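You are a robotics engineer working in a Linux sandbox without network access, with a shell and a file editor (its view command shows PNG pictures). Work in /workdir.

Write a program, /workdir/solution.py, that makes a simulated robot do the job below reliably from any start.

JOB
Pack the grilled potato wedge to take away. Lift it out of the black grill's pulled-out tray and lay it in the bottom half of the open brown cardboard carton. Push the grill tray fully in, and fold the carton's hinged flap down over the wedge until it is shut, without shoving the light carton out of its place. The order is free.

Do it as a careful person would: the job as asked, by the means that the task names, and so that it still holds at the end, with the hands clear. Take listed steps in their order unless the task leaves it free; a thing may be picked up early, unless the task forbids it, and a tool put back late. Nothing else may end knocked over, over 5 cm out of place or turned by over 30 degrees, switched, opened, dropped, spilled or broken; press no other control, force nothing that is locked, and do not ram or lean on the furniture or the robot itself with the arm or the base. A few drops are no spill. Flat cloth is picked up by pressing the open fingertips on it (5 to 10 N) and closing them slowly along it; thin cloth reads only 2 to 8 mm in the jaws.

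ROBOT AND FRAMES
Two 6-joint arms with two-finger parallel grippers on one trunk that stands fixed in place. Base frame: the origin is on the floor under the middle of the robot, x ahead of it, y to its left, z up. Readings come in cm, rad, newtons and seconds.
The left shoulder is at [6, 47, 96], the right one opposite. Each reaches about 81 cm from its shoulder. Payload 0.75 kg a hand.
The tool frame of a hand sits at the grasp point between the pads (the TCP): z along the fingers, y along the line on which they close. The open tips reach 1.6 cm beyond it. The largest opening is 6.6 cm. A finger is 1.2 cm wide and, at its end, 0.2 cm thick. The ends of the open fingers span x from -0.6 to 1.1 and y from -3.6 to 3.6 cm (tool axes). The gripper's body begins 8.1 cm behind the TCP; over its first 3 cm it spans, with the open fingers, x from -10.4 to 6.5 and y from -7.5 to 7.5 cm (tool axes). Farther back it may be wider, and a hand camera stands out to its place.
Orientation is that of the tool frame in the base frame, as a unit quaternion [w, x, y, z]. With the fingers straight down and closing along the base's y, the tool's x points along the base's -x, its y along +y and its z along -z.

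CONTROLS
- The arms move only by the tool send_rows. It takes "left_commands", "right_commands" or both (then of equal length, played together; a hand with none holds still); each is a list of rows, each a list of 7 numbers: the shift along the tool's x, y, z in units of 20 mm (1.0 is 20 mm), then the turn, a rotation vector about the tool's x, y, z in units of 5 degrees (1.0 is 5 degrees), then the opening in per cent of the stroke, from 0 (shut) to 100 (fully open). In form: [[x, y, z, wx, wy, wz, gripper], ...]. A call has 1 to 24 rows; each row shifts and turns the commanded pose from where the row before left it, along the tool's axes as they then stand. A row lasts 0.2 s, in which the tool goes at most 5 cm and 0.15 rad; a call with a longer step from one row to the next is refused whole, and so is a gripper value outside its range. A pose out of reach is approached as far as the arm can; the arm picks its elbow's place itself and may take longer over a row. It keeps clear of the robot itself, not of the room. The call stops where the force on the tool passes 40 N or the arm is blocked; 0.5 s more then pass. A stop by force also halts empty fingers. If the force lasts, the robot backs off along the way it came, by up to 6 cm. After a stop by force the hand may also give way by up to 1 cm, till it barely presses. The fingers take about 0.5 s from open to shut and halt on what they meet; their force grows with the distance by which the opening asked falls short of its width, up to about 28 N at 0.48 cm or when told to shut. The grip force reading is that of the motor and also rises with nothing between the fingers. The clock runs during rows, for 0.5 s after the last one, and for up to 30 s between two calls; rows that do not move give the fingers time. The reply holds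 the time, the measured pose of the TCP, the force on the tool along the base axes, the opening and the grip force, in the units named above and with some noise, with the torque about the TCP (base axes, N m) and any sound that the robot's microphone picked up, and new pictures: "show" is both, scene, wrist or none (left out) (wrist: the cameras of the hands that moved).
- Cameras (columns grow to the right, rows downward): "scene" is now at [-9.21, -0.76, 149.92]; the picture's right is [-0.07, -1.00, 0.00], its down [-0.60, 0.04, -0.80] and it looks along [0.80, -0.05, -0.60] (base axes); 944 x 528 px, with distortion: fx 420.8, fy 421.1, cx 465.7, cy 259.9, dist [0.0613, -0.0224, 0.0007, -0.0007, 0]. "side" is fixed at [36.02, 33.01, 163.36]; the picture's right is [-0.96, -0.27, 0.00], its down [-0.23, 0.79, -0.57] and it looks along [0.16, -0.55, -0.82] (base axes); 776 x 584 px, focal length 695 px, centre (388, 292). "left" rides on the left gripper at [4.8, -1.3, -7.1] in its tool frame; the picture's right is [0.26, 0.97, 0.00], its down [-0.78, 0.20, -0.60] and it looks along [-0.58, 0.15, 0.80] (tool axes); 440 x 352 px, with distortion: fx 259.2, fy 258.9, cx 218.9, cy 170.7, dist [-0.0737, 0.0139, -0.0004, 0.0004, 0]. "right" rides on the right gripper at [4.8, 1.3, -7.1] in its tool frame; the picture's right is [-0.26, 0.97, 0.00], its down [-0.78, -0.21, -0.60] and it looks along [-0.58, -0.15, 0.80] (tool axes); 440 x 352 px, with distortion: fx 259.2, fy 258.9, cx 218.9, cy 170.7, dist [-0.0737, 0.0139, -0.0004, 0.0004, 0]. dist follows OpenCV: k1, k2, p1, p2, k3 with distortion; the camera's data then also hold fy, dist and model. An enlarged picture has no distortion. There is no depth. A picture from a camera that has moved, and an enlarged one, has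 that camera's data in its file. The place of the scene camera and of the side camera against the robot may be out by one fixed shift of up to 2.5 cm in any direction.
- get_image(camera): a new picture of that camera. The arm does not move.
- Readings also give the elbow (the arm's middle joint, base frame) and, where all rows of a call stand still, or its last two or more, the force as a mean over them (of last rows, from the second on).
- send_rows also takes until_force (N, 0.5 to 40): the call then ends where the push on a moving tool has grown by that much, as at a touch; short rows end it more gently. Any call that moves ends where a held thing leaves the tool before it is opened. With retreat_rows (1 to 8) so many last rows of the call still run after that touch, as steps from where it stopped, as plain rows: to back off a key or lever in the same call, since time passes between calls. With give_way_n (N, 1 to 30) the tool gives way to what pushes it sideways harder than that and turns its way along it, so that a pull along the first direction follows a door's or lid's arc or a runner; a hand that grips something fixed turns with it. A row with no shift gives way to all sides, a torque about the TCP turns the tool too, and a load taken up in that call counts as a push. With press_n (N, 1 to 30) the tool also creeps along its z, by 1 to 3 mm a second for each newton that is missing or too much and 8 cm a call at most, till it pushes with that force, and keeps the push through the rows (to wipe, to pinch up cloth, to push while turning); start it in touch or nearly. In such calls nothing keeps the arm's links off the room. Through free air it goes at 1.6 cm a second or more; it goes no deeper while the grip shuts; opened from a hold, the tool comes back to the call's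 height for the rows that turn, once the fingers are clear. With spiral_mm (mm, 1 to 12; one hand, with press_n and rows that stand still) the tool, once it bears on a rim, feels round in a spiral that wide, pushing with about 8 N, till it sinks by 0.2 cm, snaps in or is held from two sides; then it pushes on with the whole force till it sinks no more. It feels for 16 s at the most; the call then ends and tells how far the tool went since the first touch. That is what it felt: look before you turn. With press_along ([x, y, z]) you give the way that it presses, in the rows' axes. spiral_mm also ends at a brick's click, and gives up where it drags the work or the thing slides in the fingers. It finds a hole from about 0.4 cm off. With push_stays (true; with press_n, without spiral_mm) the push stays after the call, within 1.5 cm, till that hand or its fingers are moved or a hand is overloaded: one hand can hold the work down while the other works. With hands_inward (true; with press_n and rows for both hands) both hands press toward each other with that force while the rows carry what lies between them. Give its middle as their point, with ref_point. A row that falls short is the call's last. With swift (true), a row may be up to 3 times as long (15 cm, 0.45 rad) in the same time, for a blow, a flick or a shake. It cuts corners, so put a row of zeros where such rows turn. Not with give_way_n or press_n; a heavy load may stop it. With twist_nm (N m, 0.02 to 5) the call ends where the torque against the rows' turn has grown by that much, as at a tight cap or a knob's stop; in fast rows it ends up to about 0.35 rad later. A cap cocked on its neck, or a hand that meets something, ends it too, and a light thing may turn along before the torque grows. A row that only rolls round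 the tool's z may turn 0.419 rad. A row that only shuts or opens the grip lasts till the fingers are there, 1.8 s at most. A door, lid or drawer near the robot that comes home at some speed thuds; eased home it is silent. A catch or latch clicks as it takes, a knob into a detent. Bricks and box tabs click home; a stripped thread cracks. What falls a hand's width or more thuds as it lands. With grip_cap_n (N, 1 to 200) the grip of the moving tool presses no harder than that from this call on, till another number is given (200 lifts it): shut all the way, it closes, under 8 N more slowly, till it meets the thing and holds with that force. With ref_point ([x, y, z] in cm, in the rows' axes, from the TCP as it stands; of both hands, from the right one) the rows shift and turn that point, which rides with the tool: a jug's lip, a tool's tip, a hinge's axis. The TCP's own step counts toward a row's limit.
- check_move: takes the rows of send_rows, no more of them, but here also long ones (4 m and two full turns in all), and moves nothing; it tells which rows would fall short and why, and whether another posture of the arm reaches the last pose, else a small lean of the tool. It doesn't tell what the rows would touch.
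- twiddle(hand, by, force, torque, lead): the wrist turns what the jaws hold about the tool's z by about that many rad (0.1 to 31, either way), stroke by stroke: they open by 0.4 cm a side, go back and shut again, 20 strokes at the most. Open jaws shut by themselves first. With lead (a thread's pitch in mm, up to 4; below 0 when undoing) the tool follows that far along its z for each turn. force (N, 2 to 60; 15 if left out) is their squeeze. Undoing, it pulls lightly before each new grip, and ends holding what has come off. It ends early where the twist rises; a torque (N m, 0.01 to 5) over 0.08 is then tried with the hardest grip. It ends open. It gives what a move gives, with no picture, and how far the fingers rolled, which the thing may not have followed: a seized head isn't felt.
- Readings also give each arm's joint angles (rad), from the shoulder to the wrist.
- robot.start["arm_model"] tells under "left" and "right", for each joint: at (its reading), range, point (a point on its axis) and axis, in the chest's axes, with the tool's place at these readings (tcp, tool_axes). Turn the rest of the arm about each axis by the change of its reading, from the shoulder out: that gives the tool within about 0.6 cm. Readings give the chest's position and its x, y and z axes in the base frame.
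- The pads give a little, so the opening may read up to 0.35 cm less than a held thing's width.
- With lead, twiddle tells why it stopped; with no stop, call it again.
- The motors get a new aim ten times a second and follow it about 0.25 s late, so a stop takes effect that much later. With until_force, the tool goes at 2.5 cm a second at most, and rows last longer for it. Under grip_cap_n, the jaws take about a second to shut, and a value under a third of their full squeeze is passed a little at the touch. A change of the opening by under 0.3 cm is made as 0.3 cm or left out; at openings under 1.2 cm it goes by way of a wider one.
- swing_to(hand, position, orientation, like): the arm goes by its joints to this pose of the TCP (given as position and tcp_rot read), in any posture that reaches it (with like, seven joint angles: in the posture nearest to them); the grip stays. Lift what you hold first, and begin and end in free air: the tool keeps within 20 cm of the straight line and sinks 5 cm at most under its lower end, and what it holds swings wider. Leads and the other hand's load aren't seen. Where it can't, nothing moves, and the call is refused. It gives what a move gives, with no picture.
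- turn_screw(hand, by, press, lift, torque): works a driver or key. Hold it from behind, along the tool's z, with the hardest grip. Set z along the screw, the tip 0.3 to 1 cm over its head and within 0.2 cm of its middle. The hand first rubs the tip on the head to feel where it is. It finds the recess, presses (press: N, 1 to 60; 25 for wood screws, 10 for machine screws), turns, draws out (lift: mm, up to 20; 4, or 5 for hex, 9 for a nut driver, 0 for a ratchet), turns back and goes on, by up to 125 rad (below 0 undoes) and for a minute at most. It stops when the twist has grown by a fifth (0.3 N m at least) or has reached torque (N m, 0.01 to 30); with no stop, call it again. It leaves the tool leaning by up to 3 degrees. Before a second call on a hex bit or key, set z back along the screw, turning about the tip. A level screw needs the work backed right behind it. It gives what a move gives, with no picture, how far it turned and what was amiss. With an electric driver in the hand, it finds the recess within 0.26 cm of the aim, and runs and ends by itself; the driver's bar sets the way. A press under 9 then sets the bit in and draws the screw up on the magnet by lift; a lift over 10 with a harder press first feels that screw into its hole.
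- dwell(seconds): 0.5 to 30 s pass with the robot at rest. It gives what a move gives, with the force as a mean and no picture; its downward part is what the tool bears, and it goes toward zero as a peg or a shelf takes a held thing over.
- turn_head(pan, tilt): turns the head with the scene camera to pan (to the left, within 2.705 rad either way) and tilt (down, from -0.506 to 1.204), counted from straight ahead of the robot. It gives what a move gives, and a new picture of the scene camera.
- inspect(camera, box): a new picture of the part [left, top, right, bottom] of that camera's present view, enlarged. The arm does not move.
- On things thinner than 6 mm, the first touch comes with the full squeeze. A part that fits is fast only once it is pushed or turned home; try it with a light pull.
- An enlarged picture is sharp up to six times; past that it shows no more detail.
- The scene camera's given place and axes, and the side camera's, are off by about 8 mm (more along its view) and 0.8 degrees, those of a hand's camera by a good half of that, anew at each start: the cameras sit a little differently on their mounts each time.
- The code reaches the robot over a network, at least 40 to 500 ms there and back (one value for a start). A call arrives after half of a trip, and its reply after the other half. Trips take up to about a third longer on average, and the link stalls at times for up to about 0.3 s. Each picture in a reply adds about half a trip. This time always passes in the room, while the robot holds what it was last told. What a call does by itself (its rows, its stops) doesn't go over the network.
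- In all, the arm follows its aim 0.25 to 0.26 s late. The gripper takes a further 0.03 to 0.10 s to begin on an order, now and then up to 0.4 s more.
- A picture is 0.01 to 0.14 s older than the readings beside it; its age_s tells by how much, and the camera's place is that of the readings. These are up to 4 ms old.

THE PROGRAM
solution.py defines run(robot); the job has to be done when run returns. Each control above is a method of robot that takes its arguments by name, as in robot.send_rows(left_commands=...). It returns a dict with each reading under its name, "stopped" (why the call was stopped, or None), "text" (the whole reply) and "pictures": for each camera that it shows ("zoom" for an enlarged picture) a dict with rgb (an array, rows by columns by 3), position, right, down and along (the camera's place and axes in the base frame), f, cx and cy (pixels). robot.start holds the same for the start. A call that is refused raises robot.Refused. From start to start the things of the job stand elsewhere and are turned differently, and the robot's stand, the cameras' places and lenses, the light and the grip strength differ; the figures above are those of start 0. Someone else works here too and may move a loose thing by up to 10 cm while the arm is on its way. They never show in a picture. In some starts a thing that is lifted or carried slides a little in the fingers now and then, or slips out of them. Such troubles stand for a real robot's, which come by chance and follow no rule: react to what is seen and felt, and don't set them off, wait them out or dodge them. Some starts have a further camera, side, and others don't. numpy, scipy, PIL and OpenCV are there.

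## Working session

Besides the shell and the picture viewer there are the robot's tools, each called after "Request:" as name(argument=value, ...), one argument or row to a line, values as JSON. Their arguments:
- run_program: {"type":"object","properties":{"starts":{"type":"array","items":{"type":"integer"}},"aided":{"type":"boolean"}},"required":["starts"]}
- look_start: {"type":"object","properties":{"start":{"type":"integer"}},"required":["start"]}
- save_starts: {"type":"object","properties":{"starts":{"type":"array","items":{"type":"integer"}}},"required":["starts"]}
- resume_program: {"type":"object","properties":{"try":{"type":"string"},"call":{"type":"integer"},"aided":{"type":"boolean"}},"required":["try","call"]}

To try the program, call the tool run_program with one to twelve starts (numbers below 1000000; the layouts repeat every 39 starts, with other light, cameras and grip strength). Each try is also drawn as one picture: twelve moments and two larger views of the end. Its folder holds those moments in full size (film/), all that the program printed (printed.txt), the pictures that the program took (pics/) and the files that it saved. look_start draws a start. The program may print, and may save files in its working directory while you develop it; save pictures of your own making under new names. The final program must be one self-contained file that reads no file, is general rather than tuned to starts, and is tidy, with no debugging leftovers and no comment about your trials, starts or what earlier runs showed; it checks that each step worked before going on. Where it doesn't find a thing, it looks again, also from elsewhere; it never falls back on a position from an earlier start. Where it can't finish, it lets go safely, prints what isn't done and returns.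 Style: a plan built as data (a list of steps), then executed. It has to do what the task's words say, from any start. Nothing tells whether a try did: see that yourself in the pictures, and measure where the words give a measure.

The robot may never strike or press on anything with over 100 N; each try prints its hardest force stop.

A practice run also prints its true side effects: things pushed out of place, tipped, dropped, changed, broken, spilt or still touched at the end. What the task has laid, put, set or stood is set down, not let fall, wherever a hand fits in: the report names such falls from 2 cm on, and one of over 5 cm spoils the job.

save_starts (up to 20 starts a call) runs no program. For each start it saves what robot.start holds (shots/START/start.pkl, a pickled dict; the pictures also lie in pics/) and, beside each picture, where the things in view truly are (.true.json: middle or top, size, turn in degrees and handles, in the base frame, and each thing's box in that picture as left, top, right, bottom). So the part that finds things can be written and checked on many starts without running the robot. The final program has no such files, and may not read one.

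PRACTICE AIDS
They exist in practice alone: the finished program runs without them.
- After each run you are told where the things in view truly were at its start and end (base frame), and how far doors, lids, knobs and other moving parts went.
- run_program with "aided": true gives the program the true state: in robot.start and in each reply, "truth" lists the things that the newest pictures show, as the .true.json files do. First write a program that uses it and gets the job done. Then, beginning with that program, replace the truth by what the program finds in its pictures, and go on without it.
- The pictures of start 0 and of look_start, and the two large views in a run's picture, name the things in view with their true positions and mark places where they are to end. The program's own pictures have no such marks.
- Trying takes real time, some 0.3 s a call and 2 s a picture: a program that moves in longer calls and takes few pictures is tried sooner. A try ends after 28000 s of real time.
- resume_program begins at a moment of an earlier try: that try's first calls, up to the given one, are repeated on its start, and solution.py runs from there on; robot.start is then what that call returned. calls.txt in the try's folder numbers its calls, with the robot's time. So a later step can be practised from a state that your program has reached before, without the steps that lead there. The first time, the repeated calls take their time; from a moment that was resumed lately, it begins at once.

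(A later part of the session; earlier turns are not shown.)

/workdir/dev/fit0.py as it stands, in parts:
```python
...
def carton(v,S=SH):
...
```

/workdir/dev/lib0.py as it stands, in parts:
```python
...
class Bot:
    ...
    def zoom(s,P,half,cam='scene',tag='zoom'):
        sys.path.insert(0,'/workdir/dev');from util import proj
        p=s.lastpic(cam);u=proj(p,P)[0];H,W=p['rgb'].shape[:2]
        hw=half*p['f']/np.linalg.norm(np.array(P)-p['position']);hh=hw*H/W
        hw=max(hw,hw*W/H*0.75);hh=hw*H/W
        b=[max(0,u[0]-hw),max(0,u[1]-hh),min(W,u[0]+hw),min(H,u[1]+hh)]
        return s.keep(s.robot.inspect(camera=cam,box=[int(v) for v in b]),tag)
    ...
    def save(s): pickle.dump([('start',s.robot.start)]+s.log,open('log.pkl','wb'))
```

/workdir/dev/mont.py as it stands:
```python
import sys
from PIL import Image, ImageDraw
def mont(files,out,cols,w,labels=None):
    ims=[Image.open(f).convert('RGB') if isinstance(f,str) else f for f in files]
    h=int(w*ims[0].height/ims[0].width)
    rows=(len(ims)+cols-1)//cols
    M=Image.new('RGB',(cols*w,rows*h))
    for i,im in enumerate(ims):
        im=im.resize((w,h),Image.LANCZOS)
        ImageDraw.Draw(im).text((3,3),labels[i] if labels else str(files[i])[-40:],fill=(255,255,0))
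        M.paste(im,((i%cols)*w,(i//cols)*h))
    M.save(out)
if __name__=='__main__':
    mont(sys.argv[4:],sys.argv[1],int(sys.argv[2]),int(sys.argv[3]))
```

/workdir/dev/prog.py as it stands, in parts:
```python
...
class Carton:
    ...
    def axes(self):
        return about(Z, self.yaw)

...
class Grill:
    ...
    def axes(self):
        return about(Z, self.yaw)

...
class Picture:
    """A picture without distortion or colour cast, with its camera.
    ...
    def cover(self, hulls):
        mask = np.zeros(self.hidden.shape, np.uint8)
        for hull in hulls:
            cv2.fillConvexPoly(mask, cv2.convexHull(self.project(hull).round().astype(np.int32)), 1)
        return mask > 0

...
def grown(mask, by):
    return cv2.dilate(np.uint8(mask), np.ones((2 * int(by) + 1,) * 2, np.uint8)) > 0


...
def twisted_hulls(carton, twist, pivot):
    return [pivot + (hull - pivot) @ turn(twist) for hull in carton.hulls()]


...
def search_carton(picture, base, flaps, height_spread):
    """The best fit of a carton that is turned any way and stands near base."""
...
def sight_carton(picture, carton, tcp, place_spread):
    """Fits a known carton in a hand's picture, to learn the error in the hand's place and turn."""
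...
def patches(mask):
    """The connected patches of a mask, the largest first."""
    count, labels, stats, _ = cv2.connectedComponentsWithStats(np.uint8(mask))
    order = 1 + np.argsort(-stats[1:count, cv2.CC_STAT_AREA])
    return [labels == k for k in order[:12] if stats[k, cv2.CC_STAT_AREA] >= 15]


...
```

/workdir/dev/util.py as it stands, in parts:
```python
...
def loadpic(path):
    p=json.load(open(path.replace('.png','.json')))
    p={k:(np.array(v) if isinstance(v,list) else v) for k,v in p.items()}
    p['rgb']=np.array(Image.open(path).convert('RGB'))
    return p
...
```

```bash
cd /workdir; cat src/d_plan.py
```

```text
# --------------------------------------------------------------------------------- choosing poses

PITCHES = np.arange(-4, 6) * 0.15
PINCH_ROLLS = (0.21, 0.24, 0.18, 0.22, 0.27, 0.15)
CARRY_HEIGHT, HOOK_GAP = 4.7, 2.4


@dataclass(frozen=True)
class Move:
    """A chosen hand pose with the way up from it; crowding is as Arm.crowding gives it."""
    pose: np.ndarray
    back: np.ndarray
    crowding: float
    cost: float

    def backed(self, arm, distance):
        limit = max(EASY_REACH + 1, length(arm.wrists(self.pose)))
        return arm.drawn_in(shifted(self.pose, self.back * distance), limit)


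@dataclass(frozen=True)
class Hold:
    """The hand's lean against the level wedge, and how far from the wedge's middle it grips."""
    pitch: float
    roll: float
    shift: float = 0.0

    @property
    def load(self):
        """Points along the wedge, in the tool frame."""
        along = np.array([-np.cos(self.pitch), 0, np.sin(self.pitch)])
        up = np.array([-np.sin(self.pitch), 0, -np.cos(self.pitch)])
        return lower_corner(self.pitch) + 0.7 * up + (np.linspace(-2.8, 2.8, 5) - self.shift)[:, None] * along


def lower_corner(pitch):
    """The part of the fingers' ends that is lowest at this pitch, in the tool frame."""
    return TIP + 0.6 * np.clip(np.asarray(pitch) / 0.15, -1, 1)[..., None] * X


def resting(poses, height, opening, load=()):
    """The poses, raised or lowered till the lowest part of the fingers or their load is at this height."""
    up = frames(poses)[..., 2, :]
    lowest = up @ TIP - 0.6 * np.abs(up[..., 0]) - (opening / 2 + 0.2) * np.abs(up[..., 1])
    if len(load):
        lowest = np.minimum(lowest, (up @ load.T).min(-1) - Wedge.HALF_HEIGHT)
    return shifted(poses, (height - lowest - poses[..., 2])[..., None] * Z)


def cheapest(arm, poses, backs, costs, opening, boxes, load=(), keep=200):
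    """The best move and its index, once strain and crowding at each pose and above it are added to the costs."""
    costs, crowd = costs + arm.strain(poses), np.full(len(poses), np.inf)
    total = crowd.copy()
    live = np.flatnonzero(np.isfinite(costs))
    if len(live):
        crowd[live] = arm.crowding(poses[live], opening, boxes, load)
        live = live[np.argsort(costs[live] + 12 * crowd[live] ** 2)[:keep]]
        limit = np.maximum(EASY_REACH + 1, length(arm.wrists(poses[live])))
        for distance in (3, 6, 9, 13):
            raised = arm.drawn_in(shifted(poses[live], backs[live] * distance), limit)
            crowd[live] = np.maximum(crowd[live], arm.crowding(raised, opening, boxes, load))
            costs[live] += np.minimum(arm.strain(raised), 10) / 4
        total[live] = costs[live] + 12 * crowd[live] ** 2
    best = total.argmin()
    return Move(poses[best], backs[best], crowd[best], total[best]), best


def plan_laying(arm, carton, boxes, hold, changes, yaw_now=None):
    """The best pose for setting the wedge down on the carton's floor; changes are those of pitch to try."""
    yaw, change, rocking, spot = choices(np.radians(np.arange(0, 360, 15)), changes, (-0.2, 0, 0.2), range(9))
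    aside = np.where(spot > 0, 1.3, 0)[:, None] * heading(carton.yaw + spot * np.pi / 4)
    poses = poses_at(carton.base + aside, yaw, hold.pitch + change, hold.roll + rocking, hold.load.mean(0))
    poses = arm.unwound(resting(poses, carton.base[2] + Carton.THICKNESS, 2 * Wedge.HALF_WIDTH, hold.load))
    costs = 6 * np.abs(change) + 4 * np.abs(rocking) + 0.4 * (spot > 0)
    costs += 0 if yaw_now is None else 0.4 * np.abs(poses[:, 3] - yaw_now)
    return cheapest(arm, poses, np.tile(Z, (len(poses), 1)), costs, RELEASE_OPENING, boxes, hold.load, keep=80)[0]


def best_pinch(arm, wedge, carton, boxes, costs, side, skew, pitch, roll, shift, aside):
    """The cheapest of many ways to stand the open fingers round the wedge, and its hold.

    The grip turns the wedge into line with the fingers, which must not swing it against the carton.
    """
    yaw = wedge.yaw + np.pi * (side < 0)
    spot = wedge.foot + shift[:, None] * heading(yaw) + aside[:, None] * heading(yaw + np.pi / 2)
    poses = poses_at(spot, yaw + skew, pitch, -side * roll, lower_corner(pitch))
    poses = arm.unwound(resting(poses, wedge.foot[2], PINCH_OPENING))
    gripped = spot + (np.linspace(-0.5, 0.5, 5)[:, None] * Wedge.LENGTH - shift)[..., None] * heading(yaw + skew)
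    costs = costs + 4 * np.maximum(2.2 - carton.gap(gripped).min(0), 0) ** 2 + 0.2 * np.abs(arm.angles(poses)[:, 5])
    backs = heading(yaw + skew) * -np.sin(pitch)[:, None] + np.cos(pitch)[:, None] * Z
    if carton.gap(wedge.foot) < 4:
        backs = -frames(poses)[..., 2]
    move, best = cheapest(arm, poses, backs, costs, PINCH_OPENING, boxes)
    return move, Hold(pitch[best], -side[best] * roll[best], shift[best])


def plan_grasp(arm, wedge, carton, boxes, lost, later):
    """A pinch that will carry the wedge, once so many have lost it; later is the further cost by side and pitch.

    One side of the wedge slopes, so the hand rolls to bring the finger on the skin side lower. Without pitch
    the whole end of the other finger bears on the slope, which counts for more with every loss.
    """
    roll = PINCH_ROLLS[lost % len(PINCH_ROLLS)]
    ways = choices((1, -1), (-0.4, -0.2, 0, 0.2, 0.4), PITCHES, [roll], (-1.3, -0.7, 0, 0.7, 1.3), [0])
    side, skew, pitch, _, shift, _ = ways
    costs = (6 * np.abs(skew) + 2.5 * pitch ** 2 + min(1 + lost, 4) * (pitch != 0) + 1.5 * shift ** 2
             + [later.get(key, 0) for key in zip(side, pitch)])
    return best_pinch(arm, wedge, carton, boxes, costs, *ways)


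def plan_catch(arm, wedge, carton, boxes):
    """A pinch that is good enough to slide the wedge along; near a tapered end it would squeeze it away."""
    ways = choices((1, -1), np.arange(-2, 3) * 0.4, np.arange(-3, 5) * 0.22, (-0.35, -0.15, 0, 0.18, 0.35),
                   np.arange(-3, 4) * 0.75, (-0.45, 0, 0.45))
    _, skew, pitch, roll, shift, aside = ways
    costs = 3 * skew ** 2 + pitch ** 2 + 3 * np.abs(roll - 0.18) + 0.5 * np.abs(shift) ** 3 + 2 * np.abs(aside)
    return best_pinch(arm, wedge, carton, boxes, costs, *ways)


def plan_slide(arm, wedge, hold, grill, boxes):
    """The level shift of the hand that takes a caught wedge to where the fingers have most room."""
    distance, angle = choices((3, 5, 7, 9), np.arange(16) * np.pi / 8)
    shifts = distance[:, None] * heading(angle)
    on_the_way = np.max([arm.crowding(shifted(arm.pose, share * shifts), arm.width, boxes, hold.load)
                         for share in (1.5 / distance[:, None], 0.5, 0.75, 1)], axis=0)
    count, there = np.ones(len(shifts)), []
    for side in (1, -1):
        yaw = wedge.yaw + np.pi * (side < 0)
        poses = arm.unwound(poses_at(wedge.foot + shifts, yaw * count, 0 * count, -side * PINCH_ROLLS[0] * count, TIP))
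        there.append(3 * arm.crowding(arm.drawn_in(poses), PINCH_OPENING + 2, boxes, wider=2)
                     + 0.3 * np.minimum(arm.strain(poses), 4))
    costs = (12 * on_the_way ** 2 + np.min(there, axis=0) + 0.1 * distance
             + np.minimum(arm.strain(shifted(arm.pose, shifts)), 20)
             + np.maximum(-Grill.TABLE_EDGE - grill.local(wedge.foot + shifts)[:, 0], 0))
    return shifts[costs.argmin()]


def plan_sweep(arm, wedge, carton, grill, boxes):
    """The start and the shifts of a stroke of the shut fingers along the carton's wall, which may veer outward."""
    outward = carton.yaw + np.round((bearing(wedge.foot - carton.base) - carton.yaw) / (np.pi / 2)) * np.pi / 2
    out, along = heading(outward), heading(outward + np.pi / 2)
    way, gap, spin, lean, lead, veer = choices((1, -1), (1.2, 1.8, 2.4, 3.1, 4.2), np.arange(8) * np.pi / 4,
                                               np.arange(1, 7) * 0.15, np.arange(-2, 3) * 0.35, (0, 0.5, 1.1))
    onward, inside = way[:, None] * along, (wedge.foot - carton.base) @ out - Carton.FLOOR - gap
    poses = np.c_[wedge.foot - inside[:, None] * out - 5.5 * onward, outward + spin,
                  (lead[:, None] * onward - lean[:, None] * out)[:, :2]]
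    poses = arm.unwound(resting(shifted(poses, -frames(poses) @ TIP), wedge.foot[2], 0))
    veered = np.cos(veer)[:, None] * onward + np.sin(veer)[:, None] * out
    shifts = np.array([first * onward + then * veered for first, then in ((0, 0), (3, 0), (6, 0), (6, 2.5), (6, 5))])
    left_at, half = wedge.foot + 5 * onward + 3 * veered, wedge.seen / 2 * heading(wedge.yaw)
    inside_near_end = inside - np.sign(onward @ half) * (half @ out)
    costs = (arm.strain(shifted(poses, shifts)).max(0) + gap + lean + np.abs(lead) - 2 * veer
             + 6 * np.maximum(1.2 - inside_near_end, 0) ** 2
             + 3 * np.maximum(1 - Grill.TABLE_EDGE - grill.local(left_at)[:, 0], 0)
             + np.maximum(5 - np.min([box.distance(left_at) for box in grill.body_boxes()], axis=0), 0))
    live, on_the_way = np.isfinite(costs), np.zeros(len(costs))
    for shift in shifts[1:] if live.any() else ():
        on_the_way[live] = np.maximum(on_the_way[live], arm.crowding(shifted(poses, shift)[live], 0, boxes))
    move, best = cheapest(arm, poses, -frames(poses)[..., 2], costs + 20 * on_the_way ** 4, 0, boxes)
    return replace(move, crowding=max(move.crowding, on_the_way[best])), shifts[:, best]


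def eased(corners, step):
    """Poses along the corners, at most step apart, that start and end slowly."""
    gaps = np.diff(corners, axis=0)
    progress = np.r_[0, np.cumsum(np.maximum(length(gaps[:, :3]) / step, length(gaps[:, 3:]) / 0.12))]
    marks = np.pad(np.linspace(0, progress[-1], int(progress[-1]) + 2), 2, "edge")
    marks = (marks[:-2] + marks[1:-1] + marks[2:])[1:] / 3
    return np.transpose([np.interp(marks, progress, column) for column in np.transpose(corners)])


def refine(cost, middle, spread, rounds=12, count=48):
    """Lowers a cost of many candidates at once by drawing them round the best so far; returns cost and candidate."""
    random, best = np.random.default_rng(0), middle
    for _ in range(rounds):
        draws = np.r_[[best], middle + spread * random.standard_normal((count, *middle.shape))]
        costs = cost(draws)
        elite = draws[np.argsort(costs)[:count // 6]]
        best, spread = elite[0], (spread + np.sqrt(((elite - middle) ** 2).mean(0))) / 2
        middle = elite.mean(0)
    return costs.min(), best


def plan_carry(arm, end, load, carton, grill, boxes):
    """A smooth path to over the end pose that keeps low, above all near the carton, so that a slip does no harm.

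    Three bends shape it, whose z is the height of the wedge's underside over the worktop.
    """
    boxes = boxes + carton.bottom_boxes(margin=1.1) + carton.flap_boxes()
    ends = np.array([arm.pose, end])
    limit = max(EASY_REACH + 1, length(arm.wrists(ends)).max())
    ends[:, 2] = CARRY_HEIGHT
    spline = BSpline(np.r_[0, 0, np.linspace(0, 1, 4), 1, 1], np.eye(5), 2)(np.linspace(0, 1, 24))

    def paths(bends):
        poses = spline[:, 1:-1] @ bends + spline[:, [0, -1]] @ ends
        heights = np.maximum(poses[..., 2], CARRY_HEIGHT)
        return arm.drawn_in(resting(poses, carton.base[2] + heights, 2 * Wedge.HALF_WIDTH, load), limit), heights

    def costs(bends):
        path, heights = paths(bends)
        gaps, places, rise = np.diff(path, axis=1), path[:, 1:, :3], heights[:, 1:] - CARRY_HEIGHT
        steps, inward = length(gaps[..., :3]), grill.local(places)[..., 0]
        off_worktop = np.clip(1.5 - Grill.TABLE_EDGE - inward, 0, 2) + np.clip(inward + 1, 0, 1)
        near_carton = np.clip(1.5 - carton.gap(places) / 5, 0, 1)
        risk = 0.05 + 0.008 * rise + 0.08 * np.minimum(rise, 4) * near_carton + 0.4 * off_worktop
        crowd = arm.crowding(path[:, 1:].reshape(-1, 6), arm.width, boxes, load).reshape(risk.shape)
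        return (risk * np.maximum(steps, 20 * length(gaps[..., 3:])) + 12 * crowd ** 2 + np.maximum(steps - 3, 0) ** 2
                + 0.2 * np.minimum(arm.strain(path[:, 1:]), 10)).sum(1)

    radius, angle = choices((12, 17), np.arange(12) * np.pi / 6)
    detours = np.r_[carton.base + radius[:, None] * heading(angle), [ends.mean(0)[:3]]] - ends.mean(0)[:3]
    bends = shifted(np.linspace(*ends, 5)[1:-1], detours[:, None] * [[0.5], [1], [0.4]])
    found = []
    for height in (CARRY_HEIGHT, 11, 20):
        bends[..., 2] = height
        found.append(refine(costs, bends[costs(bends).argmin()], np.array([2.5, 2.5, 2, 0.5, 0.2, 0.2])))
        if found[-1][0] < 3:
            break
    return paths(min(found, key=lambda route: route[0])[1])[0]


def plan_hook(arm, grill, boxes):
    """The shut fingers standing in the tray, a little behind its front wall."""
    left, spin, pitch = choices(np.arange(-3, 4) * 4, (0, np.pi), (-0.3, -0.15, 0, 0.15, 0.3))
    foot = grill.at(HOOK_GAP - grill.out - Grill.TRAY_WALL, 0, Grill.TRAY_FLOOR)
    poses = poses_at(foot + left[:, None] * grill.axes[:, 1], grill.yaw + spin, pitch, 0 * pitch, TIP)
    poses = arm.unwound(resting(poses, foot[2], 0))
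    costs = 0.05 * np.abs(left) + np.abs(pitch) + 0.2 * np.abs(arm.angles(poses)[:, 5])
    hook, _ = cheapest(arm, poses, np.tile(Z, (len(poses), 1)), costs, 0, boxes)
    if hook.cost > 15:
        raise Setback("there is no room for the hand in the tray")
    return hook


def plan_push(arm, grill, boxes):
    """Poses of the shut fingers just before the tray's front and just short of where it is in."""
    options = []
    for left, first, last, gap in choices((0, -6, 6), (-0.15, 0, 0.15, 0.3), (0.3, 0.45, 0.6), (3.4, 2.0)).T:
        tips = np.array([grill.at(-Grill.TRAY_LIP - back, left, 1.3) for back in (max(grill.out, 0) + gap, 3)])
        start, end = arm.unwound(poses_at(tips, np.full(2, grill.yaw), np.array([first, last]), np.zeros(2), TIP))
        path = np.r_[between(shifted(start, 8 * Z), start, 2), between(start, shifted(end, 2.5 * grill.axes[:, 0]), 2)]
        cost = 12 * arm.crowding(path, 0, boxes).max() ** 2 + arm.strain(path).max()
        options.append((cost + 0.05 * abs(left) + last - first + 2 * (gap < 3), len(options), start, end))
    cost, _, start, end = min(options)
    if cost > 15:
        raise Setback("there is no room for the hand before the tray")
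    return start, end


def on_flap(arm, carton, ways, gap=0.0):
    """Poses that lay the shut fingers against the flap's top.

    A way is the hand's spin, its lean toward the carton and along the hinge, and its place along the hinge.
    """
    axes, top = carton.flap_axes, carton.flap_boxes()[0]
    outward = np.interp(carton.flap, (1.0, 1.9), (10.6, 10.0))
    poses = np.c_[carton.hinge + (ways[:, 3:] * Y + [outward, 0, Carton.FLAP_DEPTH]) @ axes.T,
                  carton.yaw + ways[:, 0], ways[:, 1:3] @ carton.axes[:2, :2].T]
    tools = np.swapaxes(frames(poses), 1, 2)
    poses[:, :3] -= TIP @ tools
    fingers = np.r_[FINGER, FINGER * [1, -1, 1, 1]]
    for _ in range(4):
        depth = (fingers[:, 3] - top.distance(poses[:, None, :3] + fingers[:, :3] @ tools)).max(1)
        poses = shifted(poses, np.maximum(depth, 0)[:, None] * axes[:, 2])
    return arm.unwound(shifted(poses, gap * axes[:, 2]))


def folding_costs(arm, carton, boxes, final, ways):
    """The cost of each way to come down behind the flap and fold it; poor ways are given up early."""
    _, toward, along, aside = ways.T
    glancing = np.maximum(carton.flap - 1.4 - toward - 0.4 * np.abs(along), 0)
    costs = (20 * glancing ** 2 + toward ** 2 + 1.5 * along ** 2 + 0.2 * np.abs(aside)
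             + 5 * np.maximum(np.abs(aside) - 3.5, 0) ** 2)
    stages = ([(carton.flap, 2.5, 0)] + [(flap, 0, 0) for flap in np.linspace(final, carton.flap, 6)]
              + [(carton.flap, 2.5, lift) for lift in (2.5, 5, 8)])
    crowd, strain = np.zeros((2, len(ways)))
    for count, (flap, gap, lift) in enumerate(stages):
        live = np.argsort(costs + strain + crowd)[:400 if count else None]
        costs[np.setdiff1d(np.arange(len(ways)), live)] = np.inf
        stage = replace(carton, flap=flap)
        poses = on_flap(arm, stage, ways[live], gap)
        limit = np.maximum(EASY_REACH + 1, length(arm.wrists(poses)))
        poses = arm.drawn_in(shifted(poses, lift * Z), limit)
        strain[live] = np.maximum(strain[live], arm.strain(poses) + 0.1 * np.abs(arm.angles(poses)[:, 5]))
        flap_boxes = [replace(box, touch=0 if gap else 2) for box in stage.flap_boxes(1.8 if gap else 1.5)]
        nearness = arm.crowding(poses, 0, boxes + stage.bottom_boxes() + flap_boxes)
        crowd[live] = np.maximum(crowd[live], 12 * nearness ** 2 + 20 * nearness ** 6)
    return costs + strain + crowd


def plan_folding(arm, carton, boxes, final):
    """The cost of this arm's best stroke that folds the flap to the final angle, and its poses from behind the flap."""
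    ways = choices(np.arange(12) * np.pi / 6, np.arange(-3, 4) * 0.2, np.arange(-5, 6) * 0.25, (-3.3, 0, 3.3)).T
    costs = folding_costs(arm, carton, boxes, final, ways)
    cost, way = costs.min(), ways[costs.argmin()]
    if 5 < cost < np.inf:
        cost, way = refine(lambda ways: folding_costs(arm, carton, boxes, final, ways), way,
                           np.array([0.3, 0.12, 0.15, 1.0]), rounds=8)
    flaps = np.linspace(carton.flap, final, int(abs(carton.flap - final) / 0.06) + 2)
    arc = [(carton.flap, gap) for gap in (2.5, 1.8, 1.2, 0.6)] + [(flap, 0) for flap in flaps]
    return cost, np.concatenate([on_flap(arm, replace(carton, flap=flap), way[None], gap) for flap, gap in arc])


def plan_view(arm, target, distance, boxes, screens=()):
    """A pose from which the hand's camera sees the target clear of the fingers and of the screens."""
    swing, pitch = choices(np.linspace(-1, 1, 9), np.linspace(-0.6, 0.6, 9))
    camera, sight = np.array([4.8, -1.3 * arm.sign, -7.1]), distance * np.array([-0.36, 0.12 * arm.sign, 0.925])
    poses = arm.unwound(poses_at(target, bearing(target - arm.shoulder) + swing, pitch, 0 * pitch, camera + sight))
    costs = (np.abs(swing) + 2 * np.abs(pitch) + 3 * arm.strain(poses)
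             + 30 * arm.crowding(poses, STROKE, boxes, wider=2.5) ** 2)
    rays = target - np.linspace(0.05, 0.8, 25)[:, None, None] * (frames(poses) @ sight)
    costs += 3 * (2 - np.min([np.full(len(poses), 2), *(box.distance(rays).min(0) for box in screens)], axis=0))
    if np.isinf(costs.min()):
        raise Setback(f"the {arm.side} hand cannot get a view of the place")
    return poses[costs.argmin()]
```

```bash
cd /workdir; cat src/f_run.py; cat dev/x1.py; cat dev/build.py
```

```text
# --------------------------------------------------------------------------------------- the steps

def clear_view(job):
    """Opens and parks both hands, and lets each camera find its place from the fingers."""
    for arm in job.arms:
        arm.grip(STROKE)
        job.park(arm)
        offset, quality = finger_offset(arm.view(), arm.width / 2)
        if quality > 0.5:
            arm.mount = arm.mount + offset


def hands_clear(job):
    return all(arm.parked for arm in job.arms)


def survey(job):
    job.find_carton()
    job.find_grill()
    job.align(job.arms[0])


def surveyed(job):
    return job.arms[0].aligned


def approach(job, arm, pinch):
    """Comes down over the wedge, looking on the way; returns the pinch as the last look corrects it."""
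    for distance in (11, 5.5, 2.8):
        if distance > 10:
            arm.grip(STROKE)
            job.travel(arm, pinch.backed(arm, distance))
        else:
            arm.glide(pinch.backed(arm, distance))
        seen = job.seen_again(arm.look())
        along = heading(seen.yaw)
        slack = max(Wedge.LENGTH - seen.seen - 0.3, 0) / 2
        error = seen.foot - job.wedge.foot
        error -= along * np.clip(error @ along, -slack, slack)
        swing = wrap(seen.yaw - job.wedge.yaw)
        turned_round = abs(swing) > np.pi / 2 and distance > 10 and not job.wedge.close
        if length(error) > 2 or abs(wrap(2 * swing)) > 0.6 or turned_round:
            if not job.wedge.close:
                job.correction, job.fumbled = replace(seen, close=True), False
            raise Setback("the wedge lies otherwise than it first seemed")
        job.wedge = replace(job.wedge, foot=job.wedge.foot + error)
        pinch = replace(pinch, pose=shifted(pinch.pose, error))
        if arm.opening != PINCH_OPENING:
            arm.grip(PINCH_OPENING)
    return pinch


def touch_down(job, arm, pose):
    """Stands the fingertips on the tray's floor or the worktop; returns how much lower than the pose that is."""
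    job.tray_touched |= job.grill.in_tray(pose[:3])
    arm.glide(shifted(pose, 1.5 * Z))
    depth = arm.feel(pose, -Z, -0.8, 3)
    if depth is None or depth < -0.9 - 0.3 * job.misses:
        job.misses += 1
        raise Setback("the fingertips did not come to rest at the expected height")
    return depth


def take_hold(job, arm, pinch, hold, most_crowding, sink=0.0):
    """Stands the fingertips round the wedge, which also tells their true height, and closes them gently.

    The lower finger of a rolled hand rises as it closes, unless the hand is told to sink meanwhile.
    """
    job.fumbled = True
    if pinch.crowding > most_crowding:
        raise Setback("there is no room for the fingers round the wedge")
    job.align(arm)
    job.carrier, job.hold = arm, hold
    depth = touch_down(job, arm, approach(job, arm, pinch).pose)
    arm.follow(shifted(arm.pose, -sink * Z)[None], learn=False)
    arm.grip(0, GRIP_FORCE)
    if not arm.holding:
        job.misses += 1
        raise Setback("the fingers closed without the wedge")
    arm.offset = arm.offset + np.clip(depth, -0.8, 0.4) * Z
    job.taken_at, job.fumbled = arm.pose, False


def best_arm(job, plan):
    """The right arm with its plan, unless that is poor and the left arm's is clearly better."""
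    right, left = job.arms
    first = plan(right)
    second = plan(left) if first[0].cost > 6 else first
    return (left, *second) if second[0].cost < first[0].cost - 3 else (right, *first)


def slide_wedge(job):
    """Catches the wedge wherever the fingers fit and slides it to where it can be gripped well; the tray may follow."""
    job.slides, in_tray = job.slides + 1, job.grill.in_tray(job.wedge.foot)
    arm, catch, hold = best_arm(job, lambda arm: plan_catch(arm, job.wedge, job.carton, job.obstacles()))
    take_hold(job, arm, catch, hold, 1.3 if in_tray else 0.9)
    end = shifted(arm.pose, plan_slide(arm, job.wedge, hold, job.grill, job.obstacles()) + 0.1 * Z)
    arm.follow(between(arm.pose, end, 0.6), learn=False)
    arm.grip(PINCH_OPENING)
    job.back_off(arm)


def tucked_in(job):
    """Whether the wedge lies partly under the housing, and the tray can still come out farther."""
    grill, foot = job.grill, job.wedge.foot
    return (grill.in_tray(foot) and grill.local(foot)[0] > -2.5 and grill.out < Grill.TRAVEL - 1
            and job.pulls < 2 and tray_free(job))


def pull_tray(job):
    """Hooks the shut fingers behind the tray's front wall and draws the tray out to its stop."""
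    job.pulls += 1
    arm, grill = job.arms[0], job.grill
    hook = plan_hook(arm, grill, job.obstacles())
    arm.grip(0, SHUT_FORCE)
    job.travel(arm, hook.backed(arm, 6))
    touch_down(job, arm, hook.pose)
    way = HOOK_GAP + Grill.TRAVEL - grill.out
    arm.feel(shifted(arm.pose, 0.2 * Z), -grill.axes[:, 0], way - 2, way, halts=2, lag=0.3)
    arm.glide(shifted(arm.pose, 4 * Z + grill.axes[:, 0]))
    job.park(arm)


def cornered(job):
    """Whether the wedge lies or leans close by the carton, and the last try to take it has failed."""
    return job.fumbled and job.carton.gap(job.wedge.foot) < 6.5 and not job.grill.in_tray(job.wedge.foot)


def sweep_wedge(job):
    """Sweeps the wedge away from the carton's wall with the shut fingers."""
    job.fumbled = False
    arm, start, shifts = best_arm(job, lambda arm: plan_sweep(arm, job.wedge, job.carton, job.grill, job.obstacles()))
    if start.crowding > 0.95 or start.cost > 60:
        raise Setback("there is no room for the fingers between the wedge and the carton")
    job.align(arm)
    job.carrier = arm
    arm.grip(0, SHUT_FORCE)
    job.travel(arm, start.backed(arm, 7))
    depth = touch_down(job, arm, start.pose)
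    arm.follow(eased(shifted(start.pose, shifts + (0.1 - depth) * Z), 0.6), learn=False)
    job.back_off(arm)
    job.update_carton()


def make_room(job):
    """Finds the wedge. If the fingers have no room round it, moves the tray where that helps, then the wedge."""
    job.update_carton()
    job.update_wedge()
    if not has_room(job) and tucked_in(job):
        pull_tray(job)
        job.update_wedge()
    if not (has_room(job) or job.grill.in_tray(job.wedge.foot) or job.tray_home) and tray_free(job):
        push_tray(job)
        job.update_wedge()
    if not has_room(job):
        (sweep_wedge if cornered(job) else slide_wedge)(job)
        job.update_wedge()


def has_room(job):
    """Whether a good pinch is within reach, if one is needed; less will do after a slide than after a miss."""
    if job.packed or cornered(job):
        return job.packed
    grasp = best_arm(job, lambda arm: plan_grasp(arm, job.wedge, job.carton, job.obstacles(), job.pinches, {}))[1]
    return grasp.crowding < 1 and grasp.cost < max(3 + 3 * job.slides - job.misses, 2)


def pick_up_wedge(job):
    boxes = job.obstacles()

    def plan(arm):
        holds = {(side, pitch): Hold(pitch, -side * PINCH_ROLLS[0]) for side in (1, -1) for pitch in PITCHES}
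        later = {key: min(plan_laying(arm, job.carton, boxes, hold, (-0.3, -0.15, 0, 0.15, 0.3)).cost, 30)
                 for key, hold in holds.items()}
        return plan_grasp(arm, job.wedge, job.carton, boxes, job.pinches, later)

    arm, grasp, hold = best_arm(job, plan)
    take_hold(job, arm, grasp, hold, 1.0, sink=0.25)
    job.pinches, job.laid = job.pinches + 1, False
    rise = np.array([0.1, 0.2, 0.35, 0.55, 0.8, 1.1, 1.4, 1.7, 1.95, 2.1])[:, None] * grasp.back / grasp.back[2]
    arm.follow(shifted(arm.pose, rise))


def wedge_held(job):
    job.carrier.rest(1)
    return job.carrier.holding


def lay_wedge(job):
    arm = job.carrier
    job.update_carton()
    laying = plan_laying(arm, job.carton, job.obstacles(), job.hold, np.arange(-4, 5) * 0.1, arm.pose[3])
    if laying.crowding > 1:
        raise Setback("there is no room for the hand in the carton")
    job.carry(laying.pose)
    if not job.carton_stays():
        raise Setback("the carton is no longer where it was seen")
    job.set_down(laying.pose)
    job.laid = True
    arm.glide(laying.backed(arm, 9))


def wedge_in_carton(job):
    return job.look_in_carton()


def wedge_loose(job):
    return not job.packed


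def tray_free(job):
    """Whether the tray can slide in without catching the flap, which may overhang its rim."""
    return min(box.distance(job.carton.hulls()[1]).min() for box in job.grill.tray_boxes()) > 2


def push_tray(job):
    arm, grill = job.arms[0], job.grill
    start, end = plan_push(arm, grill, job.fixtures() + job.carton.boxes())
    arm.grip(0, SHUT_FORCE)
    job.travel(arm, shifted(start, 6 * Z))
    arm.glide(start)
    arm.follow(between(start, end, 0.8), learn=False)
    depth = arm.feel(end, grill.axes[:, 0], 0.5, 6, halts=2, lag=0.3)
    job.tray_home = depth is not None and depth > 0.5
    job.grill = replace(grill, out=0.0)
    arm.glide(shifted(end, 2 * Z))
    job.park(arm)


def tray_in(job):
    job.find_grill()
    return job.tray_home and job.grill.out < 1.5


def tray_out(job):
    return not tray_in(job)


def fold_stroke(job):
    """Folds the flap till about shut, or part of the way where that is easier; returns the arm and its last pose."""
    job.update_carton()
    boxes = job.fixtures() + job.grill.tray_boxes()
    finals = (0.0, 1.1) if job.carton.flap > 1.4 else (0.0,)
    options = [(*plan_folding(arm, job.carton, boxes, final), final, arm) for arm in job.arms for final in finals]
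    cost, stroke, final, arm = min(options, key=lambda option: option[0] + 2 * option[2] + (not option[3].aligned))
    if not arm.aligned:
        job.align(arm)
        return fold_stroke(job)
    if cost > 25:
        raise Setback("neither hand can get behind the flap")
    arm.grip(0, SHUT_FORCE)
    job.travel(arm, stroke[0])
    if not job.carton_stays():
        raise Setback("the carton is no longer where it was seen")
    swing = stroke[1:] if final else stroke[1:-2]
    for part in np.array_split(swing, len(swing) // 12 + 1):
        arm.follow(part)
    job.carton = replace(job.carton, flap=final)
    return arm, stroke[-1]


def fold_flap(job):
    """Folds the flap down and presses it lightly till it lies on the rim."""
    arm, end = fold_stroke(job)
    if job.carton.flap:
        job.back_off(arm, 4)
        arm, end = fold_stroke(job)
    depth = arm.feel(end, -Z, -1.0, 3.5, halts=2, lag=0.45)
    job.flap_home = depth is not None and depth > -1.0
    arm.glide(shifted(arm.pose, 3 * Z))
    job.park(arm)


def flap_shut(job):
    job.update_carton()
    return job.flap_home and job.carton.flap < 0.12


def free_hands(job):
    """Lifts any empty hand that is still down among the things."""
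    for arm in job.arms:
        if job.grill is not None and not arm.holding and arm.tip[2] < job.table + 9:
            job.back_off(arm)


def hands_free(job):
    return job.grill is None or all(arm.holding or arm.tip[2] > job.table + 4 for arm in job.arms)


def let_go(job):
    """Puts a wedge that is still held back where it was taken from, and parks both hands."""
    if job.carrier.holding:
        job.carry(job.taken_at)
        job.set_down(job.taken_at)
    free_hands(job)
    for arm in job.arms:
        job.park(arm)


# ---------------------------------------------------------------------------------------- the plan

@dataclass(frozen=True)
class Step:
    """Act does the step and check tells whether it worked; a step that is not due is left out."""
    name: str
    act: Callable
    check: Callable
    tries: int
    due: Callable = lambda job: True


SEARCH = Step("find the wedge and make room round it", make_room, has_room, 14, due=wedge_loose)
PLAN = [
    Step("clear the view", clear_view, hands_clear, 3),
    Step("find the carton and the grill", survey, surveyed, 3),
    SEARCH,
    Step("lift the wedge out", pick_up_wedge, wedge_held, 30, due=wedge_loose),
    Step("lay the wedge in the carton", lay_wedge, wedge_in_carton, 12, due=wedge_loose),
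    Step("push the tray in", push_tray, tray_in, 3, due=tray_free),
    Step("fold the flap shut", fold_flap, flap_shut, 4),
    Step("push the tray in", push_tray, tray_in, 3, due=tray_out),
]
RECOVER = Step("free the hands", free_hands, hands_free, 2)
FINISH = Step("let go and take the hands clear", let_go, hands_clear, 3)


def attempt(job, step):
    """Runs a step and its check once if it is due, and returns whether all is well."""
    try:
        if step.due(job):
            step.act(job)
            if not step.check(job):
                raise Setback("its check failed")
    except (Setback, job.robot.Refused, ValueError) as trouble:
        print(f"{step.name}: {trouble}")
        return False
    return True


def insist(job, step):
    return any(attempt(job, step) for _ in range(step.tries))


def execute(job, plan):
    """Works through the plan and returns the names of the steps that are left undone.

    A lost wedge sends it back to the search, and nothing is shut before the wedge is packed.
    """
    index, failures, undone = 0, [0] * len(plan), set()
    while index < len(plan):
        step = plan[index]
        if attempt(job, step):
            undone.discard(step.name)
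            index += 1
            continue
        undone.add(step.name)
        failures[index] += 1
        insist(job, RECOVER)
        if failures[index] == step.tries:
            if not job.packed:
                break
            index += 1
        elif step.due is wedge_loose and not job.carrier.holding:
            index = plan.index(SEARCH)
    return undone | {step.name for step in plan[index:]}


def run(robot):
    job = Job(robot)
    undone = execute(job, PLAN)
    if not insist(job, FINISH):
        undone.add(FINISH.name)
    if undone:
        print("Not done: " + "; ".join(sorted(undone)))
    else:
        print("Done: the wedge is in the carton, the tray is in and the flap is shut.")
import sys;sys.path.insert(0,'/workdir/dev')
from spy import *
NEG=False
def run(robot):
    def wrap(f):
        def g(job):
            log('==',f.__name__);r=f(job)
            if f.__name__=='survey' and NEG:prog.floor_mark(job.look_from_above(job.carrier,job.carton.base,24),job.carton)
            log('   ',f.__name__,r,'carton',short(job.carton),'grill',short(job.grill));return r
        return g
    for k,s in enumerate(prog.PLAN):
        prog.PLAN[k]=dataclasses.replace(s,act=wrap(s.act),check=wrap(s.check))
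        if s is prog.SEARCH:prog.SEARCH=prog.PLAN[k]
    wf=prog.floor_mark
    def wof(p,c):
        pickle.dump((p,c,TRUTH.get('potato wedge'),TRUTH.get('floor')),open(f'floor_{CALLS[0]:03d}.pkl','wb'));return wf(p,c)
    prog.floor_mark=wof
    ff=prog.fit_carton
    def fc(p,c,start,spread,pivot):
        r=ff(p,c,start,spread,pivot)
        if list(spread[:3])==[1,1,0.1]:
            log('> stays',round(r.overlap,2),round(r.matched,2),round(r.carton.differs(c),2))
            if r.overlap<0.86 or r.carton.differs(c)>0.7:pickle.dump((p,c),open(f'stay_{CALLS[0]:03d}.pkl','wb'))
        return r
    prog.fit_carton=fc
    prog.print=lambda *a:(log('PRINT',*a),print(*[str(x)[:110].replace('the ','') for x in a]))
    try:prog.run(Spy(robot))
    except Exception:log(traceback.format_exc());print('failed',traceback.format_exc()[-400:])
import sys
parts=['a_base.py','b_vision.py','c_arm.py','d_plan.py','e_job.py']
src=''.join(open('/workdir/src/'+f).read() for f in parts)
import os
if os.path.exists('/workdir/src/f_run.py'):src+=open('/workdir/src/f_run.py').read()
open('/workdir/dev/prog.py','w').write(src)
if len(sys.argv)>1 and sys.argv[1]=='final':open('/workdir/solution.py','w').write(src)
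elif len(sys.argv)>1:open('/workdir/solution.py','w').write(open('/workdir/dev/'+sys.argv[1]).read())
```

```bash
cd /workdir; cat dev/picof.py dev/util.py | head -60; cat > dev/t_36.py <<'EOF'
import sys;sys.path.insert(0,'/workdir/dev')
import json,numpy as np,cv2
from PIL import Image
import prog as P
def load(f):
    d=json.load(open(f[:-4]+'.json'));d['rgb']=np.array(Image.open(f).convert('RGB'));return d
R='/workdir/runs/061_start36/pics/'
z=P.Picture(load(R+'009_zoom.png'))
fit=P.search_carton(z,np.array([33,-2,80.]),P.FLAP_OPEN,3)
print(fit)
c=fit.carton
out=[]
for n in ('018','022','027','033'):
    p=P.Picture(load(R+n+'_right.png'))
    f=P.sight_carton(p,c,p.origin+8*p.axes[:,2],2.5)
    print(n,f.matched,f.overlap,f.twist,c.base-f.carton.base)
    im=p.rgb.copy()
    m=p.cover(P.twisted_hulls(f.carton,f.twist,p.origin+8*p.axes[:,2]))
    cs,_=cv2.findContours(np.uint8(m),cv2.RETR_LIST,cv2.CHAIN_APPROX_NONE)
    cv2.drawContours(im,cs,-1,(255,0,0),1)
    t=np.uint8(np.clip(p.tan/0.5,0,1)*255)
    t=np.dstack([t,t,t]);t[p.tan>P.TAN,2]=0
    t[(p.tan>P.FAINT_TAN)&(p.tan<=P.TAN),0]=0
    out.append(np.vstack([im,t]))
    print(np.percentile(p.tan[m],[5,25,50,75]), p.rgb[m&(p.tan<0.19)].mean(0), )
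Image.fromarray(np.hstack(out)).save('/tmp/a.png')
EOF
python3 dev/t_36.py
```

```text
import sys,glob,json
run=sys.argv[1];calls={int(l.split()[0]):float(l.split()[1]) for l in open(run+'/calls.txt') if l[0].isdigit()}
print(open(sorted(glob.glob(run+'/pics/*right.json'))[5]).read()[:600])
import json,pickle,glob,os
import numpy as np, cv2
from PIL import Image
from scipy.spatial.transform import Rotation as Rot
def load(s): return pickle.load(open(f'/workdir/shots/{s}/start.pkl','rb'))
def truth(s,cam=None):
    T={}
    for f in glob.glob(f'/workdir/shots/{s}/pics/000_{cam or "*"}.true.json'):
        for t in json.load(open(f))['things']:
            if 'top' in t: T['floor']=t
            else: T[t['name']]=t
    return T
def loadpic(path):
    p=json.load(open(path.replace('.png','.json')))
    p={k:(np.array(v) if isinstance(v,list) else v) for k,v in p.items()}
    p['rgb']=np.array(Image.open(path).convert('RGB'))
    return p
def proj(p,P):
    P=np.atleast_2d(np.array(P,float))
    R=np.array([p['right'],p['down'],p['along']])
    c=(P-p['position'])@R.T
    x,y=c[:,0]/c[:,2],c[:,1]/c[:,2]
    if 'dist' in p:
        k1,k2,p1,p2,k3=p['dist']; r2=x*x+y*y; g=1+k1*r2+k2*r2*r2+k3*r2**3
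        x,y=x*g+2*p1*x*y+p2*(r2+2*x*x),y*g+p1*(r2+2*y*y)+2*p2*x*y
    return np.c_[p['cx']+p['f']*x,p['cy']+p.get('fy',p['f'])*y]
CartonFit(carton=Carton(base=array([32.8907518 , -3.41265087, 81.22714757]), yaw=np.float64(0.5466886403157902), flap=np.float64(1.9175727450779632)), twist=array([2.81365840e-06, 7.11051462e-06, 2.09452383e-09]), matched=np.float64(1.0), overlap=np.float64(0.9896038047323323))
018 0.10909090909090909 0.5624364543858028 [-0.0088504   0.02867913 -0.11342585] [-3.03004847 -4.28472645 -0.56791189]
[-0.0095933   0.02376398  0.31360622  0.34555563] [150.1744112  145.7697857  134.63611288]
022 0.46808510638297873 0.5787854620029623 [ 0.00451274  0.01493232 -0.11158884] [-0.94456926 -2.92283666  1.06217697]
[0.029563   0.05875686 0.3062617  0.34501497] [244.52994012 243.39711486 219.05307567]
027 0.006097560975609756 0.2511429852084267 [0. 0. 0.] [0. 0. 0.]
[-0.00571325  0.02394192  0.05695945  0.24724088] [179.47764121 174.44246862 160.38500262]
033 0.5871559633027523 0.5983768991223931 [-0.01152277  0.01957459 -0.11367407] [-0.69877651 -2.35154414  1.37714333]
[0.13591095 0.15788871 0.278254   0.34073335] [248.02977316 247.08459357 206.125     ]
```

View /tmp/a.png

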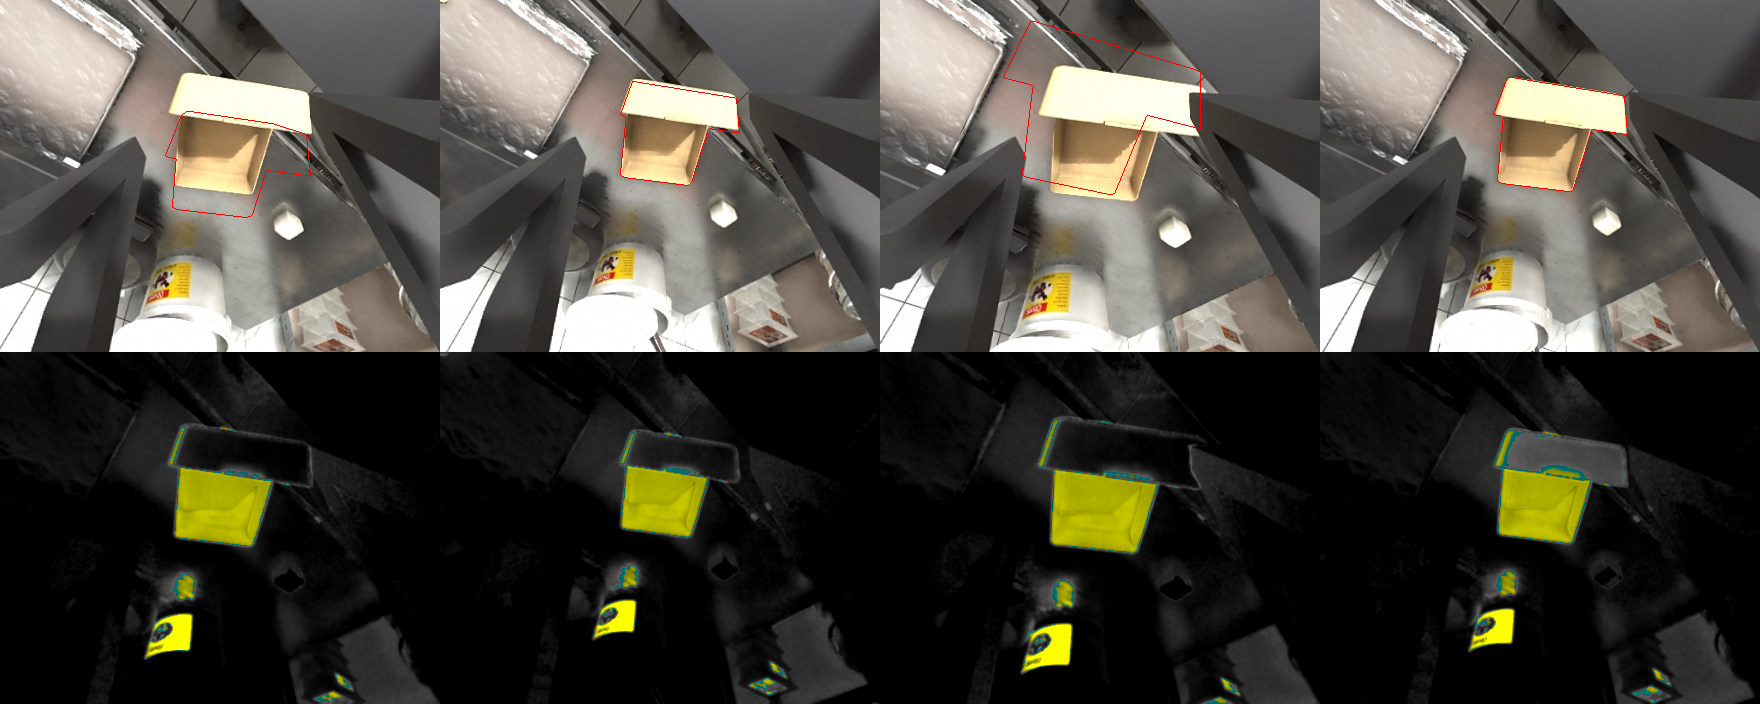

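```bash
cd /workdir; cat > dev/t_36b.py <<'EOF'
import sys;sys.path.insert(0,'/workdir/dev')
import json,numpy as np,cv2,glob
from PIL import Image
import prog as P
from util import loadpic
R='/workdir/runs/061_start36/pics/'
for n in ('018','022','027','033','044','050','056'):
    d=loadpic(R+n+'_right.png');rgb=d['rgb']
    samples = rgb[::3, ::3].reshape(-1, 3).astype(np.float32)
    samples = samples[(samples.max(1) < 245) & (samples.min(1) > 25)]
    cast = np.log(samples / samples[:, 1:2])
    grey = cast[np.abs(cast[:, 0] - cast[:, 2]) < 0.3]
    gain = np.exp(-np.median(grey, axis=0))
    print(n,gain.round(3),'flap',rgb[95:105,230:260].mean((0,1)).round(),rgb[95:105,230:260].std((0,1)).round(1),'floor',rgb[300:350,:30].reshape(-1,3).max(0), 'mean',rgb.mean().round())
d=loadpic(R+'018_right.png');rgb=d['rgb'].reshape(-1,3).astype(int)
import matplotlib;matplotlib.use('Agg');import matplotlib.pyplot as plt
f,a=plt.subplots(1,2,figsize=(14,7))
k=rgb[:,1]>150
a[0].scatter(rgb[k,1]+np.random.rand(k.sum()),rgb[k,2],s=1);a[1].scatter(rgb[k,1]+np.random.rand(k.sum()),rgb[k,0],s=1)
plt.savefig('/tmp/a.png',dpi=70)
EOF
python3 dev/t_36b.py
```

```text
018 [0.977 1.    1.048] flap [255. 255. 238.] [0.7 0.7 1.6] floor [255 255 255] mean 123.0
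022 [0.978 1.    1.047] flap [255. 255. 233.] [0.7 0.7 1.9] floor [255 255 255] mean 121.0
027 [0.976 1.    1.049] flap [255. 255. 237.] [0.6 0.6 1.3] floor [255 255 255] mean 123.0
033 [0.977 1.    1.049] flap [255. 255. 214.] [0.6 0.6 1.6] floor [255 255 255] mean 112.0
044 [0.976 1.    1.049] flap [255. 255. 215.] [0.7 0.7 1.5] floor [255 255 255] mean 114.0
050 [0.977 1.    1.047] flap [255. 255. 229.] [0.7 0.7 1.9] floor [255 255 255] mean 119.0
056 [0.976 1.    1.049] flap [255. 255. 214.] [0.7 0.7 1.1] floor [255 255 255] mean 113.0Traceback (most recent call last):
  File "/workdir/dev/t_36b.py", line 16, in <module>
    import matplotlib;matplotlib.use('Agg');import matplotlib.pyplot as plt
    ^^^^^^^^^^^^^^^^^
ModuleNotFoundError: No module named 'matplotlib'
```

```bash
cd /workdir; nproc; cat > dev/t_burnt.py <<'EOF'
import sys;sys.path.insert(0,'/workdir/dev')
import json,numpy as np,cv2,glob,pickle
from PIL import Image
import prog as P
from util import loadpic
from multiprocessing import Pool
cv2.setNumThreads(1)
def one(f):
    try:p=P.Picture(loadpic(f))
    except Exception as e:return []
    out=[]
    for patch in P.patches(p.rgb[...,:2].min(2)>250):
        rim=P.grown(patch,1)&~patch
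        rim2=P.grown(patch,2)&~patch
        y,x=np.argwhere(patch).mean(0)
        out.append((f,int(patch.sum()),x,y,float(np.median(p.yellow[rim])),float(np.percentile(p.yellow[rim],25)),float(np.median(p.tan[patch])),float(np.percentile(p.tan[patch],10))))
    return out
fs=[]
for r in sorted(glob.glob('/workdir/runs/0[4-6]*')):
    a=sorted(glob.glob(r+'/pics/*right.png')+glob.glob(r+'/pics/*zoom.png')+glob.glob(r+'/pics/*left.png'))
    fs+=a[:16]
print(len(fs))
with Pool(4) as pool:res=sum(pool.map(one,fs,20),[])
pickle.dump(res,open('/tmp/burnt.pkl','wb'))
a=np.array([r[4] for r in res]);n=np.array([r[1] for r in res])
for lo in (15,100,500):print(lo,np.histogram(a[n>lo],np.arange(-20,90,5))[0])
EOF
time python3 dev/t_burnt.py
```

```text
2
2015
15 [ 349 1543 2505  808  121   37   20   11    8    4    2    0    0    1
    5   12    4    0    0    0    0]
100 [122 340 478 235  59  21   7   4   7   2   1   0   0   1   3   3   3   0
   0   0   0]
500 [ 46 102 167 100  36   8   0   0   3   0   1   0   0   0   2   1   1   0
   0   0   0]
real	0m53.065s
user	1m38.355s
sys	0m6.078s
```

```bash
cd /workdir; cat > dev/t_burnt2.py <<'EOF'
import sys;sys.path.insert(0,'/workdir/dev')
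import pickle,numpy as np
from PIL import Image,ImageDraw
import prog as P
from util import loadpic
from mont import mont
res=pickle.load(open('/tmp/burnt.pkl','rb'))
sel=sorted([r for r in res if r[4]>8 and r[1]>60],key=lambda r:-r[4])[:60]
ims=[];lab=[]
for f,n,x,y,a,b,t,t10 in sel:
    im=Image.fromarray(P.Picture(loadpic(f)).rgb).crop((x-70,y-55,x+70,y+55))
    ImageDraw.Draw(im).ellipse((68,53,72,57),fill=(255,0,0))
    ims.append(im);lab.append(f'{f.split("/")[3][4:]} n{n}\n{a:.0f} {b:.0f} t{t:.2f}')
mont(ims,'/tmp/a.png',10,170,lab)
EOF
python3 dev/t_burnt2.py
```

```text
(no output)
```

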